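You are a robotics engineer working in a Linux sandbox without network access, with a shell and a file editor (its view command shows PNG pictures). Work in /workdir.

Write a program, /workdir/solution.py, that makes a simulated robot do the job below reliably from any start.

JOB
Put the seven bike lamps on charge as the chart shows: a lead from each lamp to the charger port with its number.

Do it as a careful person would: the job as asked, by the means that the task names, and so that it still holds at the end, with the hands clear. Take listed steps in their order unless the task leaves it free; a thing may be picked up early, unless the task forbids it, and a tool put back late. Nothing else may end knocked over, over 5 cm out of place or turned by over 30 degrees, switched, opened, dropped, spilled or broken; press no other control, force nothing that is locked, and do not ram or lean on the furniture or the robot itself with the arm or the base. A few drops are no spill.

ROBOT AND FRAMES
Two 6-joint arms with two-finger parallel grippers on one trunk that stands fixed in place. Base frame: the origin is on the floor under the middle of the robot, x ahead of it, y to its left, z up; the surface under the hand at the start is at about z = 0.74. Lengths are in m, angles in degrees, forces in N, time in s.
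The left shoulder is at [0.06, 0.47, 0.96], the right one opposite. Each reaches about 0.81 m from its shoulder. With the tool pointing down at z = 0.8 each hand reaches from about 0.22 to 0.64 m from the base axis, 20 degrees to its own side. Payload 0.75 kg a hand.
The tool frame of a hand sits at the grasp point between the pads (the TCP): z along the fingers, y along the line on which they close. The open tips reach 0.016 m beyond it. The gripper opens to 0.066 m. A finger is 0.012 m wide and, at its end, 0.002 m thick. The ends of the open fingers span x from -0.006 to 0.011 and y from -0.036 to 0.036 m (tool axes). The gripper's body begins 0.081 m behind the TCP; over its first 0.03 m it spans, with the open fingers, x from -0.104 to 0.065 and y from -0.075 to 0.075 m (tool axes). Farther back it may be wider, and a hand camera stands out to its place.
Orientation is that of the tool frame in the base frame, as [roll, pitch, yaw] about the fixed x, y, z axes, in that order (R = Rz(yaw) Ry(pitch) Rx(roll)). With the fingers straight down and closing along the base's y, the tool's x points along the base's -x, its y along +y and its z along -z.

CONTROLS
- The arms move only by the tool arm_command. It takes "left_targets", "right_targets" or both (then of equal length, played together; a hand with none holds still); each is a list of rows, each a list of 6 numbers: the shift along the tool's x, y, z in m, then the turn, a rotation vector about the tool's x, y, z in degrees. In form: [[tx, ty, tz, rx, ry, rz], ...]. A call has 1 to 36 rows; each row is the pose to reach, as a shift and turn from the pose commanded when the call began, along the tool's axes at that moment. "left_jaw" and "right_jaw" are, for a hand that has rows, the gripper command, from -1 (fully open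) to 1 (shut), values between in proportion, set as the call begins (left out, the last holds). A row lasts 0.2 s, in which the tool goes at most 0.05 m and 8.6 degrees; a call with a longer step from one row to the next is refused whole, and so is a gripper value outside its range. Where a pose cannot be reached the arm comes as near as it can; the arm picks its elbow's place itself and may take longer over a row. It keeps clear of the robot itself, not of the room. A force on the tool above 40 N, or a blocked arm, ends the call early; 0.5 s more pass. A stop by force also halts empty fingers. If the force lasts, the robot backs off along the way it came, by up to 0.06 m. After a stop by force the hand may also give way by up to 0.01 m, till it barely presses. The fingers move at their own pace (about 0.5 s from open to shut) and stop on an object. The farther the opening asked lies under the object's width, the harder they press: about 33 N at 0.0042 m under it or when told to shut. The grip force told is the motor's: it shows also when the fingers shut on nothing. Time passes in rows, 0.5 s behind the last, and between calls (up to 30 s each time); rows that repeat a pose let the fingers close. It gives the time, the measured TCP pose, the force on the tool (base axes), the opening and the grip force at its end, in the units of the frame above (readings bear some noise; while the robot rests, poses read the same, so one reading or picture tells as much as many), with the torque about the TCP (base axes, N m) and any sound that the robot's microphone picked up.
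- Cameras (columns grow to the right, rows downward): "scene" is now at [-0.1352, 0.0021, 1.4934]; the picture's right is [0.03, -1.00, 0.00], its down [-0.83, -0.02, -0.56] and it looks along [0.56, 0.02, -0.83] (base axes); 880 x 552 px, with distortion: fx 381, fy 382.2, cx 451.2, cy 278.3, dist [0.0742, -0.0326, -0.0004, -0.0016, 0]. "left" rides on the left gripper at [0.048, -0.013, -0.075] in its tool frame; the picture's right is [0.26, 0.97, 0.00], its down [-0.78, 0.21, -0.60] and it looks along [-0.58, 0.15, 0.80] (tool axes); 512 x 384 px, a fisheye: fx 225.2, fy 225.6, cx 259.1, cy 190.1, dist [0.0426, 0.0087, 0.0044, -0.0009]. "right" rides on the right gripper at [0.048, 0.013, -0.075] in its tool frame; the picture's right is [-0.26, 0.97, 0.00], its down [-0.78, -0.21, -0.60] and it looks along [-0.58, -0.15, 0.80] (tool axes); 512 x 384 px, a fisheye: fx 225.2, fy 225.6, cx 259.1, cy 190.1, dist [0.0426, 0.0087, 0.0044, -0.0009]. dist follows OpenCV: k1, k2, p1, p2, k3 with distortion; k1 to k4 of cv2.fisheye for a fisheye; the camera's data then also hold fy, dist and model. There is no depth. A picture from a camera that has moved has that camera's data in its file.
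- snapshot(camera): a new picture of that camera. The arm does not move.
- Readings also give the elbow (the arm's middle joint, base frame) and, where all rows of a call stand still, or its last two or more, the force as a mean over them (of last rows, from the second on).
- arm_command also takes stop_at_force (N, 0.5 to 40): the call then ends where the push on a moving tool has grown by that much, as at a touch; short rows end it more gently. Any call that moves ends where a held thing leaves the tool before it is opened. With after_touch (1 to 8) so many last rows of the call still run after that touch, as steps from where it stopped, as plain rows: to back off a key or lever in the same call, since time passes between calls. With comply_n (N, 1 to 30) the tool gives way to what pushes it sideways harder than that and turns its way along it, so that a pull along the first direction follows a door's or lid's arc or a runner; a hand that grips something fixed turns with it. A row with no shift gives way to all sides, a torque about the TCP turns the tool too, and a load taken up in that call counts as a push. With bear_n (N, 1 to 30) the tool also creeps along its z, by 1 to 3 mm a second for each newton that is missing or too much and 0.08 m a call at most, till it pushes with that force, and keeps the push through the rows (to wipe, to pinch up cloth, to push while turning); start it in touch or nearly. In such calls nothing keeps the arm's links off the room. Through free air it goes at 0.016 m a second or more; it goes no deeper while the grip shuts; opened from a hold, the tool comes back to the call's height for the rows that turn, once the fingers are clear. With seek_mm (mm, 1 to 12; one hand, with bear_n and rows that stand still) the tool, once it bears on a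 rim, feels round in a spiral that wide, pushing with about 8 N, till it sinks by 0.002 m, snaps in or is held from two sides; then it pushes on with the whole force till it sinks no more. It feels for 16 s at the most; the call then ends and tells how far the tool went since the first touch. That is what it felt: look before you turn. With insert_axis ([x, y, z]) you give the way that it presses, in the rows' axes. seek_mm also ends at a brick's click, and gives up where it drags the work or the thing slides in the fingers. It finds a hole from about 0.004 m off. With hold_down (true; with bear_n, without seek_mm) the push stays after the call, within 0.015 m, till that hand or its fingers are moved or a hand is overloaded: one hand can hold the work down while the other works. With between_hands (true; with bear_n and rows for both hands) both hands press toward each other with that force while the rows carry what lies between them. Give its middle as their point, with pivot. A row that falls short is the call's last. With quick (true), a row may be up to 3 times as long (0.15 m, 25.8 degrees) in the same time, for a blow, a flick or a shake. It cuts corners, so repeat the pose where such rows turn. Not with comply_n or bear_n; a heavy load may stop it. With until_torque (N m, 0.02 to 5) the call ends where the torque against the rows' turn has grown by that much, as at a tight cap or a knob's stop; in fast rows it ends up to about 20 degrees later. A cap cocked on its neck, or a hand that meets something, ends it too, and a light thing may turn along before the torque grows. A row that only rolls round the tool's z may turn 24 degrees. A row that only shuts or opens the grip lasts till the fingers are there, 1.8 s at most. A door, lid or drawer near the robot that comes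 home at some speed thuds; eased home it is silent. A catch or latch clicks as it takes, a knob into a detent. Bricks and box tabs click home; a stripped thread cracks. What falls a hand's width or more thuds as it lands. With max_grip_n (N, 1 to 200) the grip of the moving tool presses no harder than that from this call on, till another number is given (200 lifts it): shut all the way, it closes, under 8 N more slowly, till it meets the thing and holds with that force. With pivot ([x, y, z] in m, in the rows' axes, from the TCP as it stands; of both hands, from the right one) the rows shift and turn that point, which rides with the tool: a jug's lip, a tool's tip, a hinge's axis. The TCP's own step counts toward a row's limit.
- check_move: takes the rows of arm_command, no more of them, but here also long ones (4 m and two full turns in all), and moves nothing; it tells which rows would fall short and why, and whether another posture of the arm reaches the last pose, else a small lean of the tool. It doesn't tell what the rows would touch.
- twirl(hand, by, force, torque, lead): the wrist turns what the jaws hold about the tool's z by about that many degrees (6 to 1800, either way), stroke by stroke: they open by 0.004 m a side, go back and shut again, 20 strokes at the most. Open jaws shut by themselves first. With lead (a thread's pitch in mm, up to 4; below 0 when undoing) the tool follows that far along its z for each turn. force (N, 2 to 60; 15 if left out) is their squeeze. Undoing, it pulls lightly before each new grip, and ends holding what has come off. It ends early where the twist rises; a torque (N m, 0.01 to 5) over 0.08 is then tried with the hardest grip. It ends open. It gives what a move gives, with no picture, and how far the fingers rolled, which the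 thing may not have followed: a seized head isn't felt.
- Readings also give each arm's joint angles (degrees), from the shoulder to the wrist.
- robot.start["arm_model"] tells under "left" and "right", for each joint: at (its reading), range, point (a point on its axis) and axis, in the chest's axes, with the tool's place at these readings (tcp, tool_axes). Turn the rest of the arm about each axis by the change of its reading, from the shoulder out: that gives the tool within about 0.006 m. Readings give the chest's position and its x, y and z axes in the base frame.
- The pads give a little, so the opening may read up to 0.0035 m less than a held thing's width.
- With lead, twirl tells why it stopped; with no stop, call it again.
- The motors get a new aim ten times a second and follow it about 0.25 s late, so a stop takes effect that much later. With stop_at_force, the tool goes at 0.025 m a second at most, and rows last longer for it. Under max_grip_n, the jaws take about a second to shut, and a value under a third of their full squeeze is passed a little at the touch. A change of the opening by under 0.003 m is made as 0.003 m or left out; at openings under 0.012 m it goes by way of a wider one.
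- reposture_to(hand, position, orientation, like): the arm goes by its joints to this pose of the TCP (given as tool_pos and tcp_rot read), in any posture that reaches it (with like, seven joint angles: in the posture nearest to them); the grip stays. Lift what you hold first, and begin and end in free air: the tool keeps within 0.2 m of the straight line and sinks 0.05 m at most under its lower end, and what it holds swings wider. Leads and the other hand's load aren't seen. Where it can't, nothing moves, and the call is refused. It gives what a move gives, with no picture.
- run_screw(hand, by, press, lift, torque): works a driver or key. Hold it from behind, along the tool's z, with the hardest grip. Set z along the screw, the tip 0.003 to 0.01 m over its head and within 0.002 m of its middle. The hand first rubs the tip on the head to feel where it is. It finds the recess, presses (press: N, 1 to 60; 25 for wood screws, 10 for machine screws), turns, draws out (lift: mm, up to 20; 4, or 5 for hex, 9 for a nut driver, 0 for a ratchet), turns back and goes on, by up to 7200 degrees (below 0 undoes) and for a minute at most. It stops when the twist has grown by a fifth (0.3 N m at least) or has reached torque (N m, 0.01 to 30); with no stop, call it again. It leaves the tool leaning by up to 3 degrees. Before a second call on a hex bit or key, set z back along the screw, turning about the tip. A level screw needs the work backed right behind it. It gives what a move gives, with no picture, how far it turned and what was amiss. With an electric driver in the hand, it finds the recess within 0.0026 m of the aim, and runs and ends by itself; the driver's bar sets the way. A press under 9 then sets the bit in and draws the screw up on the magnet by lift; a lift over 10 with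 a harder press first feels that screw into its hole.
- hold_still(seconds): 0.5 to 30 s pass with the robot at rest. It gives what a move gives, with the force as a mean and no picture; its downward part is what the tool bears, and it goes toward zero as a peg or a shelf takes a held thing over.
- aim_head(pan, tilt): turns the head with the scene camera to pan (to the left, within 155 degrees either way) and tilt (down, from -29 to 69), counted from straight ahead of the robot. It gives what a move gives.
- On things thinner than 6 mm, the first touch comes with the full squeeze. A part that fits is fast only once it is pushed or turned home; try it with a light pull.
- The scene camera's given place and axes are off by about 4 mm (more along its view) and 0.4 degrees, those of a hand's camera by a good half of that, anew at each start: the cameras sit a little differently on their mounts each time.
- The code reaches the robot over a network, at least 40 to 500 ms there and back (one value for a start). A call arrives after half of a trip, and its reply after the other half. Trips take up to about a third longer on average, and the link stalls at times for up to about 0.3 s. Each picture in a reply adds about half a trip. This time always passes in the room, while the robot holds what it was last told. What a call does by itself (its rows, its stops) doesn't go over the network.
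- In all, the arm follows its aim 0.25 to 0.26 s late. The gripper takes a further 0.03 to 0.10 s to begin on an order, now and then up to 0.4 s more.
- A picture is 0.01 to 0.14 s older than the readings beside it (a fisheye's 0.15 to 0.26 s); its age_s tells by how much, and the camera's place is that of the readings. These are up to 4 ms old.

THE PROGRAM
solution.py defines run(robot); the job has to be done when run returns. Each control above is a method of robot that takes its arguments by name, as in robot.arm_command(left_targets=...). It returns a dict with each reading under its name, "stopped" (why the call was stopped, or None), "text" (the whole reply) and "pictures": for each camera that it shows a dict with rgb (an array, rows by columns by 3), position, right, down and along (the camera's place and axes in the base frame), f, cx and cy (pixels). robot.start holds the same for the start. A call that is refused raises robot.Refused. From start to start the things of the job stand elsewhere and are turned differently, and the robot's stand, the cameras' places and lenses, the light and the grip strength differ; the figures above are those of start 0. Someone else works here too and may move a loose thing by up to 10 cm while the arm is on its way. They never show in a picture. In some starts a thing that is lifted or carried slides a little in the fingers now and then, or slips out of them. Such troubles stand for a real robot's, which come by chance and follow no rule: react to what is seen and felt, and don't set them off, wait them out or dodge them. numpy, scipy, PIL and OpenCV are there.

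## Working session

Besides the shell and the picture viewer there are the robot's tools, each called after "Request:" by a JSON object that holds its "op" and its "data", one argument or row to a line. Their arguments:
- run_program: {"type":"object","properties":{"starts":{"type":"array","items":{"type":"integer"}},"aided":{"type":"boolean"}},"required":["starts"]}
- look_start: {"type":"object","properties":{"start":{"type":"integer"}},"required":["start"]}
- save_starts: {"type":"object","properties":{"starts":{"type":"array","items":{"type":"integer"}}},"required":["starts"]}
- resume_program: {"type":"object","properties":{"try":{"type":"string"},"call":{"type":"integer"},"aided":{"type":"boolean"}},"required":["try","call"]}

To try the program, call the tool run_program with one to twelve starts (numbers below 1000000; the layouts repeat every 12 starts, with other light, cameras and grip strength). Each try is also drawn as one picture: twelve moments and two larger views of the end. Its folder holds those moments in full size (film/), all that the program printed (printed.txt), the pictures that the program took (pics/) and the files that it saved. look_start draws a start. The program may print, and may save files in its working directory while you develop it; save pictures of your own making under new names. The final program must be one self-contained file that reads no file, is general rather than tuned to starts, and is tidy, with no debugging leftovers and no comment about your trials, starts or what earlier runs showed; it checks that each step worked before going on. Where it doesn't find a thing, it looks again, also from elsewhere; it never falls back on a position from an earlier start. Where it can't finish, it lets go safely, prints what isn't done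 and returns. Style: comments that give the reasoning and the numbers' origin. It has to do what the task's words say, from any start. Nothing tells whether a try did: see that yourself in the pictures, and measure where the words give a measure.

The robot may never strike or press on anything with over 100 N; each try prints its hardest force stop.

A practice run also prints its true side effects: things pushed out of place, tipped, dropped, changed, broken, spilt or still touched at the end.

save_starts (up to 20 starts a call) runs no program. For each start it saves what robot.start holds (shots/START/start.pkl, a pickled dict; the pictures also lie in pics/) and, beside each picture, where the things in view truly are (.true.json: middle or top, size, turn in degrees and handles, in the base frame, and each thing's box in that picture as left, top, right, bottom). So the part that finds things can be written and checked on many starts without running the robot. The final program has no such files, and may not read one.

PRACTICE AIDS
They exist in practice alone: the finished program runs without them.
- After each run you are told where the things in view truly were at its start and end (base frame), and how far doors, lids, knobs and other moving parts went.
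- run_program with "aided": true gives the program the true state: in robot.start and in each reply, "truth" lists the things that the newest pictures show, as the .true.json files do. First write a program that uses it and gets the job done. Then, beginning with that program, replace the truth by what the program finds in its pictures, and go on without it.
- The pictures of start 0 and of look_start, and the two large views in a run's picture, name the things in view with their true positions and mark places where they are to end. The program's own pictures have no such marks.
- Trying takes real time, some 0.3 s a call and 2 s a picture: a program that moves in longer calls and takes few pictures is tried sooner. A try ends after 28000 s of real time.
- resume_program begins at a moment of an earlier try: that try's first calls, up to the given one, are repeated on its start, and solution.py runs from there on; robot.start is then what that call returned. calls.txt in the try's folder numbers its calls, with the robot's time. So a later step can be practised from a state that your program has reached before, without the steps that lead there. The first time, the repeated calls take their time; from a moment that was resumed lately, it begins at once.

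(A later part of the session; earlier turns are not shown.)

```bash
cd /workdir && cat src/4_plugs.py src/5_model.py
```

```text
# ---------------------------------------------------------------- plugs
def block(length, width, height, radius):
    a = np.radians([0, 30, 60, 90])
    octant = np.array([[np.cos(u) * np.cos(v), np.sin(u) * np.cos(v), np.sin(v)] for v in a[:3] for u in a] + [[0, 0, 1]])
    signs = np.array(list(itertools.product((1, -1), repeat=3)))
    return (signs[:, None] * (np.array([length, width, height]) / 2 - radius + radius * octant)).reshape(-1, 3) * MM

def drum(*rings):
    a = np.radians(np.arange(0, 360, 15))
    return np.vstack([np.c_[np.full(len(a), x), d / 2 * np.cos(a), d / 2 * np.sin(a)] for x, d in rings]) * MM

BODY = 26 * MM

class Kind:
    def __init__(self, name, white, width, height, tongue):
        self.name, self.white = name, white
        self.width, self.height, self.tongue = width * MM, height * MM, tongue * MM
        self.wall = (2 if width == height else height / 2 - 1) * MM
        self.tip = np.array([BODY / 2 + self.tongue, 0, 0])
        body = drum((-13, width - 1), (-12.5, width), (12.5, width), (13, width - 1)) if width == height else block(26.4, width, height, 1.7)
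        self.nose = block(2 * tongue, width * 0.67, 4.5, 0.5) + [BODY / 2, 0, 0]
        self.solids = [body, drum((-13, 7.6), (-23, 5.6)), drum((-23, 3.6), (-29, 3.6))]
        self.on_edge = Kind(name, white, height, width, tongue) if width > height else None

    def fits(self, gap):
        """Whether the fingers' opening is that of this plug held by its sides; the pads give by 1.3 mm."""
        return abs(gap + 1.3 * MM - self.width) < 0.9 * MM

BLACK_WIDE, ROUND = Kind('black wide', False, 18, 10, 9), Kind('round', False, 11.8, 11.8, 9.5)
WHITE_WIDE, SMALL = Kind('white wide', True, 18, 10, 9), Kind('small flat', True, 13, 9, 7)
KINDS = (BLACK_WIDE, ROUND, WHITE_WIDE, SMALL)
MATE = {BLACK_WIDE: ROUND, ROUND: BLACK_WIDE, WHITE_WIDE: SMALL, SMALL: WHITE_WIDE}

def lying(kind, place):
    return np.array([place[0], place[1], TABLE + kind.height / 2]), turn('z', place[2])

def faintness(camera, white, ground):
    """The step in brightness under which an edge counts for little: a shadow's slope, or noise."""
    return np.clip(0.4 * (camera.brightest - ground), 3, 0.09 * ground + 3) if white else 0.18 * ground + 2

def fit_plug(camera, kind, pose, guess, spread, rounds=7):
    """Pose numbers of a plug, and how well the picture bears its outline out (0 to 1)."""
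    def outline(p, R):
        points, normals, _ = silhouette(camera, kind.solids, p, R)
        return points, normals, camera.sample((p + points @ R.T)[None], camera.clear)[0] + 1e-4
    return fit_outline(camera, camera.shade[kind.white], outline, pose, guess, spread, rounds, faint=functools.partial(faintness, camera, kind.white))

def fit_lying(camera, kind, place, spread=(3 * MM, 3 * MM, 9), rounds=7):
    return fit_plug(camera, kind, functools.partial(lying, kind), place, spread, rounds)

def resting(kind, x):
    """The pose of a plug that its cable props up or has rolled over, from [x, y, heading, pitch, roll]."""
    R = turn('z', x[2]) @ turn('y', x[3]) @ turn('x', x[4])
    return np.array([x[0], x[1], TABLE - min((solid @ R[2]).min() for solid in (kind.solids[0], kind.nose))]), R

def fit_resting(camera, kind, place):
    starts = itertools.product((0, 18), (0, 45, 90, -45) if kind.on_edge else (0,))
    return max((fit_plug(camera, kind, functools.partial(resting, kind), [*place, *tilt], (2.5 * MM, 2.5 * MM, 6, 8, 15), 10) for tilt in starts), key=lambda fit: fit[1])

def table_level(camera, image, p, R):
    """The table's brightness round a plug, with the black cables that cross there left out."""
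    around = p + np.array([(30 * np.cos(a), 24 * np.sin(a), -5) for a in np.arange(0, 6.2, 0.2)]) * MM @ R.T
    ring = np.r_[camera.sample(around[None], image)[camera.sample(around[None], camera.clear) > 0.5], 1]
    return np.percentile(ring[ring >= 0.7 * np.percentile(ring, 85)], 60)

def surface(camera, kind, place):
    """What a plug's surface adds to the credit of its outline: bare table between two cables has that outline too."""
    (p, R), level, half = lying(kind, place), np.abs(camera.shade[kind.white]), kind.width / 2 - 2.5 * MM
    table = table_level(camera, level, p, R)
    body = camera.sample(p + np.array([[(x * MM, y, 0) for y in np.linspace(-half, half, 5)] for x in range(-10, 11, 2)]) @ R.T, level)
    tail = np.median(camera.sample(p + np.outer(np.arange(-27, -13, 2) * MM, R[:, 0])[None], level))
    if kind.white:
        body, tail = (np.array([np.percentile(body, 25), tail]) - table) / faintness(camera, True, table)
        return -np.clip(0.35 * (1.6 - body), 0, 0.5) - np.clip(0.2 * (0.8 - tail), 0, 0.15)
    uneven = np.abs(np.diff(body, axis=0)).mean() / table
    return np.clip(0.11 - 6.8 * uneven, -0.2, 0.06) - 0.5 * np.clip(min(np.median(body), tail) / table - 0.6, 0, 1)

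def credit(camera, kind, place):
    """How sure it is that such a plug lies there (0 to 1)."""
    p, R = lying(kind, place)
    def look(local, image):
        return camera.sample((p + np.array(local, float) * MM @ R.T)[None], image)[0]
    rgb, table = np.median(look([(x, 0, 3) for x in range(-10, 11, 4)], camera.rgb), axis=0), table_level(camera, camera.grey, p, R)
    hidden = look([(x, y, 0) for x in (-29, 0, 22) for y in (-7, 7)], camera.clear).min() < 0.5
    if hidden or np.ptp(rgb) > 0.25 * rgb.max() + 12 or (rgb.mean() > table + 2) != kind.white:
        return 0.0
    points, normals, solid = silhouette(camera, kind.solids, p, R)
    uv, shade = camera.project(p + points @ R.T), camera.shade[kind.white]
    def level(at):
        return cv2.remap(shade, at[None].astype(np.float32), None, cv2.INTER_LINEAR)[0]
    nose = np.diff(camera.project(p + np.outer([0, kind.tongue + 2 * MM], R[:, 0])), axis=0)[0]
    facing, body, left = normals @ nose / np.linalg.norm(nose), solid == 0, points[:, 1] > 0
    inner, outer = np.minimum(level(uv - 0.4 * normals), level(uv - 1.2 * normals)), level(uv + 1.2 * normals)
    outer = np.where(facing > 0.7, np.maximum(outer, level(uv + nose)), outer)
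    edge = (outer - inner) / np.hypot(outer - inner, faintness(camera, kind.white, table))
    sides = body & (np.abs(facing) < 0.7)
    means = np.array([edge[part].mean() for part in (body & (facing > 0.7), body & (facing < -0.7), sides & left, sides & ~left, ~body) if part.sum() > 1])
    slant = np.linalg.norm((p - camera.p)[:2]) / (camera.p[2] - p[2])
    return 0.65 * means.mean() + 0.35 * means.min() - 0.3 * max(slant - 0.75, 0) + surface(camera, kind, place)

class TopView:
    """A hand's picture laid flat at the plugs' mid-height, on a grid in the base's x and y."""
    STEP, MARGIN, TILE = 1.4 * MM, 23, 50

    def __init__(self, camera, station):
        self.camera, span = camera, 1.1 * (camera.p[2] - TABLE)
        run = np.arange(-span - 0.11, span + 0.11, self.STEP)
        X, Y = np.meshgrid(camera.p[0] + run, camera.p[1] + run, indexing='ij')
        self.points = np.stack([X, Y, np.full_like(X, TABLE + 5 * MM)], -1)
        self.clear = camera.sample(self.points, camera.clear) > 0.99
        self.seen = (cv2.erode(self.clear.astype(np.uint8), np.ones((15, 15))) > 0) \
            & (np.hypot(X - camera.p[0], Y - camera.p[1]) < span) & (station.local(self.points)[..., 0] < 0) & (X > 0.19)

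    def slopes(self, white):
        level = cv2.GaussianBlur(self.camera.sample(self.points, self.camera.shade[white]), (0, 0), 0.6)
        slope = np.stack(np.gradient(level), -1) * 2.2 * self.clear[..., None]
        return slope / np.hypot(np.linalg.norm(slope, axis=2), faintness(self.camera, white, cv2.blur(np.abs(level), (41, 41))))[..., None]

    def search(self, kind):
        """For each cell the best agreement of the slopes with the plug's outline, and the heading that gives it."""
        best, heading = np.zeros(self.seen.shape, np.float32), np.zeros(self.seen.shape)
        slopes, m, tile = self.slopes(kind.white), self.MARGIN, self.TILE
        from_above = types.SimpleNamespace(project=lambda P: P[:, :2] / MM)
        points, normals, solid = (column[::2] for column in silhouette(from_above, kind.solids, np.zeros(3), np.eye(3)))
        wall = np.where(solid == 0, kind.wall, 0)[:, None]
        compass = np.array([heading_vector(10 * k)[:2] for k in range(36)], np.float32)
        facing = (normals @ compass.T).argmax(1)
        rows, columns = np.nonzero(self.seen)
        for i, j in itertools.product(range(rows.min(), rows.max(), tile), range(columns.min(), columns.max(), tile)):
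            box = np.s_[i:i + tile, j:j + tile]
            if not self.seen[box].any():
                continue
            ray = self.points[i + tile // 2, j + tile // 2] - self.camera.p
            slant = -ray[:2] / ray[2]
            along = np.tensordot(compass, slopes[i - m:i + tile + m, j - m:j + tile + m], (1, 2))
            windows = np.lib.stride_tricks.sliding_window_view(along, (tile, tile), (1, 2))
            scores = []
            for k in range(36):
                out = (facing + k) % 36
                at = points[:, :2] @ turn('z', 10 * k)[:2, :2].T + np.sign(compass[out] @ slant)[:, None] * wall * slant
                scores.append(windows[(out, *np.round(at / self.STEP + m).astype(int).T)].mean(0))
            best[box], heading[box] = np.max(scores, 0), 10 * np.argmax(scores, 0)
        return best * self.seen, heading

Sighting = collections.namedtuple('Sighting', 'kind place credit')

def sighting(camera, kind, place, on_edge=False):
    """A plug fitted near `place`. One on its edge is rare and gets less credit."""
    shape = kind.on_edge if on_edge else kind
    place, _ = fit_lying(camera, shape, place, (1.3 * MM, 1.3 * MM, 4), 4)
    return Sighting(kind, np.r_[place[:2], wrap(place[2])], credit(camera, shape, place) - 0.08 * on_edge)

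def find_plugs(camera, station):
    """The plugs that lie on the table in a hand's picture, each read as both kinds of its colour."""
    top, found = TopView(camera, station), []
    for kind in KINDS if top.seen.any() else ():
        best, heading = top.search(kind)
        for i, j in np.argwhere((best > 0.4) & (best == cv2.dilate(best, np.ones((11, 11))))):
            place = [*top.points[i, j, :2], heading[i, j]]
            if credit(camera, kind, place) > 0.15:
                found.append(sighting(camera, kind, place))
    found += [sighting(camera, MATE[one.kind], one.place) for one in distinct(found) if one.credit > 0.5]
    return [one for one in found if one.credit > 0.5]

def gather(found):
    """Sightings grouped by the thing that they are of, the best first. Half a wide plug passes for a narrow one, so width counts."""
    things = []
    for one in sorted(found, key=lambda one: -one.credit - 8 * one.kind.width):
        thing = next((thing for thing in things if np.linalg.norm(one.place[:2] - thing[0].place[:2]) < 11 * MM), None)
        if thing:
            thing.append(one)
        else:
            things.append([one])
    return things

def distinct(found):
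    return [thing[0] for thing in gather(found)]

def fit_held(camera, kind, held, spread):
    """`camera` and the plug's pose `held` are in tool axes. Spread: along, across, up (mm), pitch, yaw."""
    def pose(x):
        return held[0] + held[1] @ x[:3] * MM, held[1] @ turn('y', x[3]) @ turn('z', x[4])
    x, match = fit_plug(camera, kind, pose, np.zeros(5), spread, 10)
    log('   held', kind.name, 'match %.2f' % match, x)  #DEV
    return pose(x), match

def clutter(camera, own=0):
    """1 on the pixels of cables and plugs, but for those in the mask `own`. They have sharp edges, which shadows lack."""
    level = -camera.shade[True]
    fine, broad = (np.hypot(*np.gradient(cv2.GaussianBlur(level, (0, 0), blur))) for blur in (0.7, 2.5))
    edges = (fine - broad > 3 + 0.015 * level) * cv2.erode(camera.clear, np.ones((5, 5))) * (1 - own)
    return cv2.morphologyEx(edges.astype(np.float32), cv2.MORPH_CLOSE, np.ones((7, 7)))

# ---------------------------------------------------------------- arm calibration
class ArmModel:
    SPREAD = np.r_[[1.5, 1.2, 1.5, 3, 2, 3], [2.5] * 3, [0.3] * 3, [6, 5, 1]]
    PLAY = np.array([0.12, 0.1, 0.15, 0.25, 0.25, 0.25])

    def __init__(self, side, start):
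        self.side = side
        p, R = read_pose(start, side)
        camera = Camera(start['pictures'][side])
        self.mount_p, self.mount_R = R.T @ (camera.p - p), R.T @ camera.R
        self.x = np.zeros(21)
        self.P = np.diag(np.r_[self.SPREAD, self.PLAY] ** 2)

    def see_fingers(self, raw, gap):
        shift, match = find_mount(raw.placed(self.mount_p, self.mount_R), gap)
        if match > 0.5:
            self.x[6:9] = shift
            self.P[6:9, 6:9] = np.eye(3) * 0.4 ** 2
        return match > 0.5

    def joints_of(self, camera):
        R = camera.R @ self.mount_R.T
        return inverse(self.side, camera.p - R @ self.mount_p, R)

    def tool(self, q, x=None):
        x = self.x if x is None else x
        p, R = forward(self.side, q + x[:6] + x[15:])
        return p + x[12:15] * MM, R

    def mount(self, x=None):
        x = self.x if x is None else x
        return self.mount_p + x[6:9] * MM, from_rotvec(x[9:12]) @ self.mount_R

    def camera(self, camera, q, x=None):
        (p, R), (mp, mR) = self.tool(q, x), self.mount(x)
        return camera.placed(p + R @ mp, R @ mR)

    def joints_for(self, p, R):
        return inverse(self.side, p - self.x[12:15] * MM, R) - self.x[:6] - self.x[15:]

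    def moved(self, keep):
        self.x[15:] *= keep
        self.P[15:] *= keep
        self.P[:, 15:] *= keep
        self.P[15:, 15:] += np.diag(self.PLAY ** 2) * (1 - keep ** 2)

    def linearise(self, predict, x):
        base = predict(x)
        return base, np.stack([(predict(x + d) - base) / 0.01 for d in np.eye(21) * 0.01], -1)

    def update(self, predict, seen, noise):
        x, weight = self.x.copy(), np.ones(len(seen))
        for i in range(5):
            base, J = self.linearise(predict, x)
            if i > 1:
                weight = 1 / (1 + (np.linalg.norm(seen - base, axis=1) / (2.5 * noise)) ** 2)
            H = J.reshape(-1, 21)
            K = np.linalg.solve(H @ self.P @ H.T + np.diag(np.repeat(noise ** 2 / weight, 2)), H @ self.P).T
            x = self.x + K @ ((seen - base).ravel() + H @ (x - self.x))
        return x, self.P - K @ H @ self.P, np.linalg.norm(seen - predict(x), axis=1)

    def register(self, raw, q, station, skip=(), least=1):
        use = np.array([i for i in range(len(MARKS)) if i not in skip])
        points = station.world(MARKS[use])
        base, J = self.linearise(lambda x: self.camera(raw, q, x).project(points), self.x)
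        rough = np.sqrt(np.einsum('nai,ij,naj->n', J, self.P, J)).min() > 6
        found = dark_marks(self.camera(raw, q), station, 0.04 if rough else 0.006)
        if len(found) < least:
            return []
        fits = (np.abs(found[None, :, 2:] - MARK_SIZE[use, None]) < MARK_SIZE[use, None] * (0.4 if rough else 0.2) + 1.6 * MM).all(2)
        best = (0, [])
        spread = np.einsum('nai,ij,mbj->namb', J, self.P, J)
        for i, j in zip(*np.nonzero(fits)):
            pairs, cost = self._grow(i, j, base, spread, found[:, :2], fits, 1.0 if rough else 0.35)
            best = max(best, (len(pairs) - cost / 14, pairs))
        if len(best[1]) < least:
            return []
        i, j = np.array(best[1]).T
        noise = np.where(use[i] >= 14, 0.4, 0.2)
        x, P, miss = self.update(lambda x: self.camera(raw, q, x).project(points[i]), found[j, :2], noise)
        good = miss < 4 * noise
        if good.sum() < max(least, 0.6 * len(i)):
            return []
        self.x, self.P = x, (P + P.T) / 2
        return sorted(use[i[good]].tolist())

    @staticmethod
    def _grow(i, j, base, spread, seen, fits, noise):
        n = len(base)
        at, C, fits = base.copy(), spread.reshape(2 * n, 2 * n).copy(), fits.copy()
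        pairs, cost = [], 0.0
        while True:
            S = C.reshape(n, 2, n, 2)[np.arange(n), :, np.arange(n)] + noise ** 2 * np.eye(2)
            gap = seen[None] - at[:, None]
            d2 = np.einsum('nma,nab,nmb->nm', gap, np.linalg.inv(S), gap)
            if pairs:
                rank = np.where(fits & (d2 < 12), d2 + np.log(np.linalg.det(S))[:, None], np.inf)
                i, j = np.unravel_index(rank.argmin(), rank.shape)
                if np.isinf(rank[i, j]):
                    return pairs, cost
            elif d2[i, j] > 20:
                return [], 0.0
            K = C[:, 2 * i:2 * i + 2] @ np.linalg.inv(S[i])
            at, C = at + (K @ gap[i, j]).reshape(n, 2), C - K @ C[2 * i:2 * i + 2]
            fits[i], fits[:, j] = False, False
            pairs.append((i, j))
            cost += d2[i, j]

def read_pose(reply, side):
    return np.array(reply[side + '_tool_pos'], float), Rotation.from_euler('xyz', reply[side + '_tcp_rot'], degrees=True).as_matrix()
```

```bash
cd /workdir && cp -r src src_pre && cp core.py core_pre.py && for w in 120 130 140 150 160; do echo $w $(grep -v '#DEV' core.py | awk -v w=$w 'length>w' | wc -l); done; python -c "import black" ; python -c "import autopep8"; python -c "import pyflakes"; python -c "import yapf"
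```

```text
120 127
130 76
140 34
150 14
160 4
  File "<string>", line 1, in <module>
    import black
ModuleNotFoundError: No module named 'black'
Traceback (most recent call last):
  File "<string>", line 1, in <module>
    import autopep8
ModuleNotFoundError: No module named 'autopep8'
Traceback (most recent call last):
  File "<string>", line 1, in <module>
    import pyflakes
ModuleNotFoundError: No module named 'pyflakes'
Traceback (most recent call last):
  File "<string>", line 1, in <module>
    import yapf
ModuleNotFoundError: No module named 'yapf'
```

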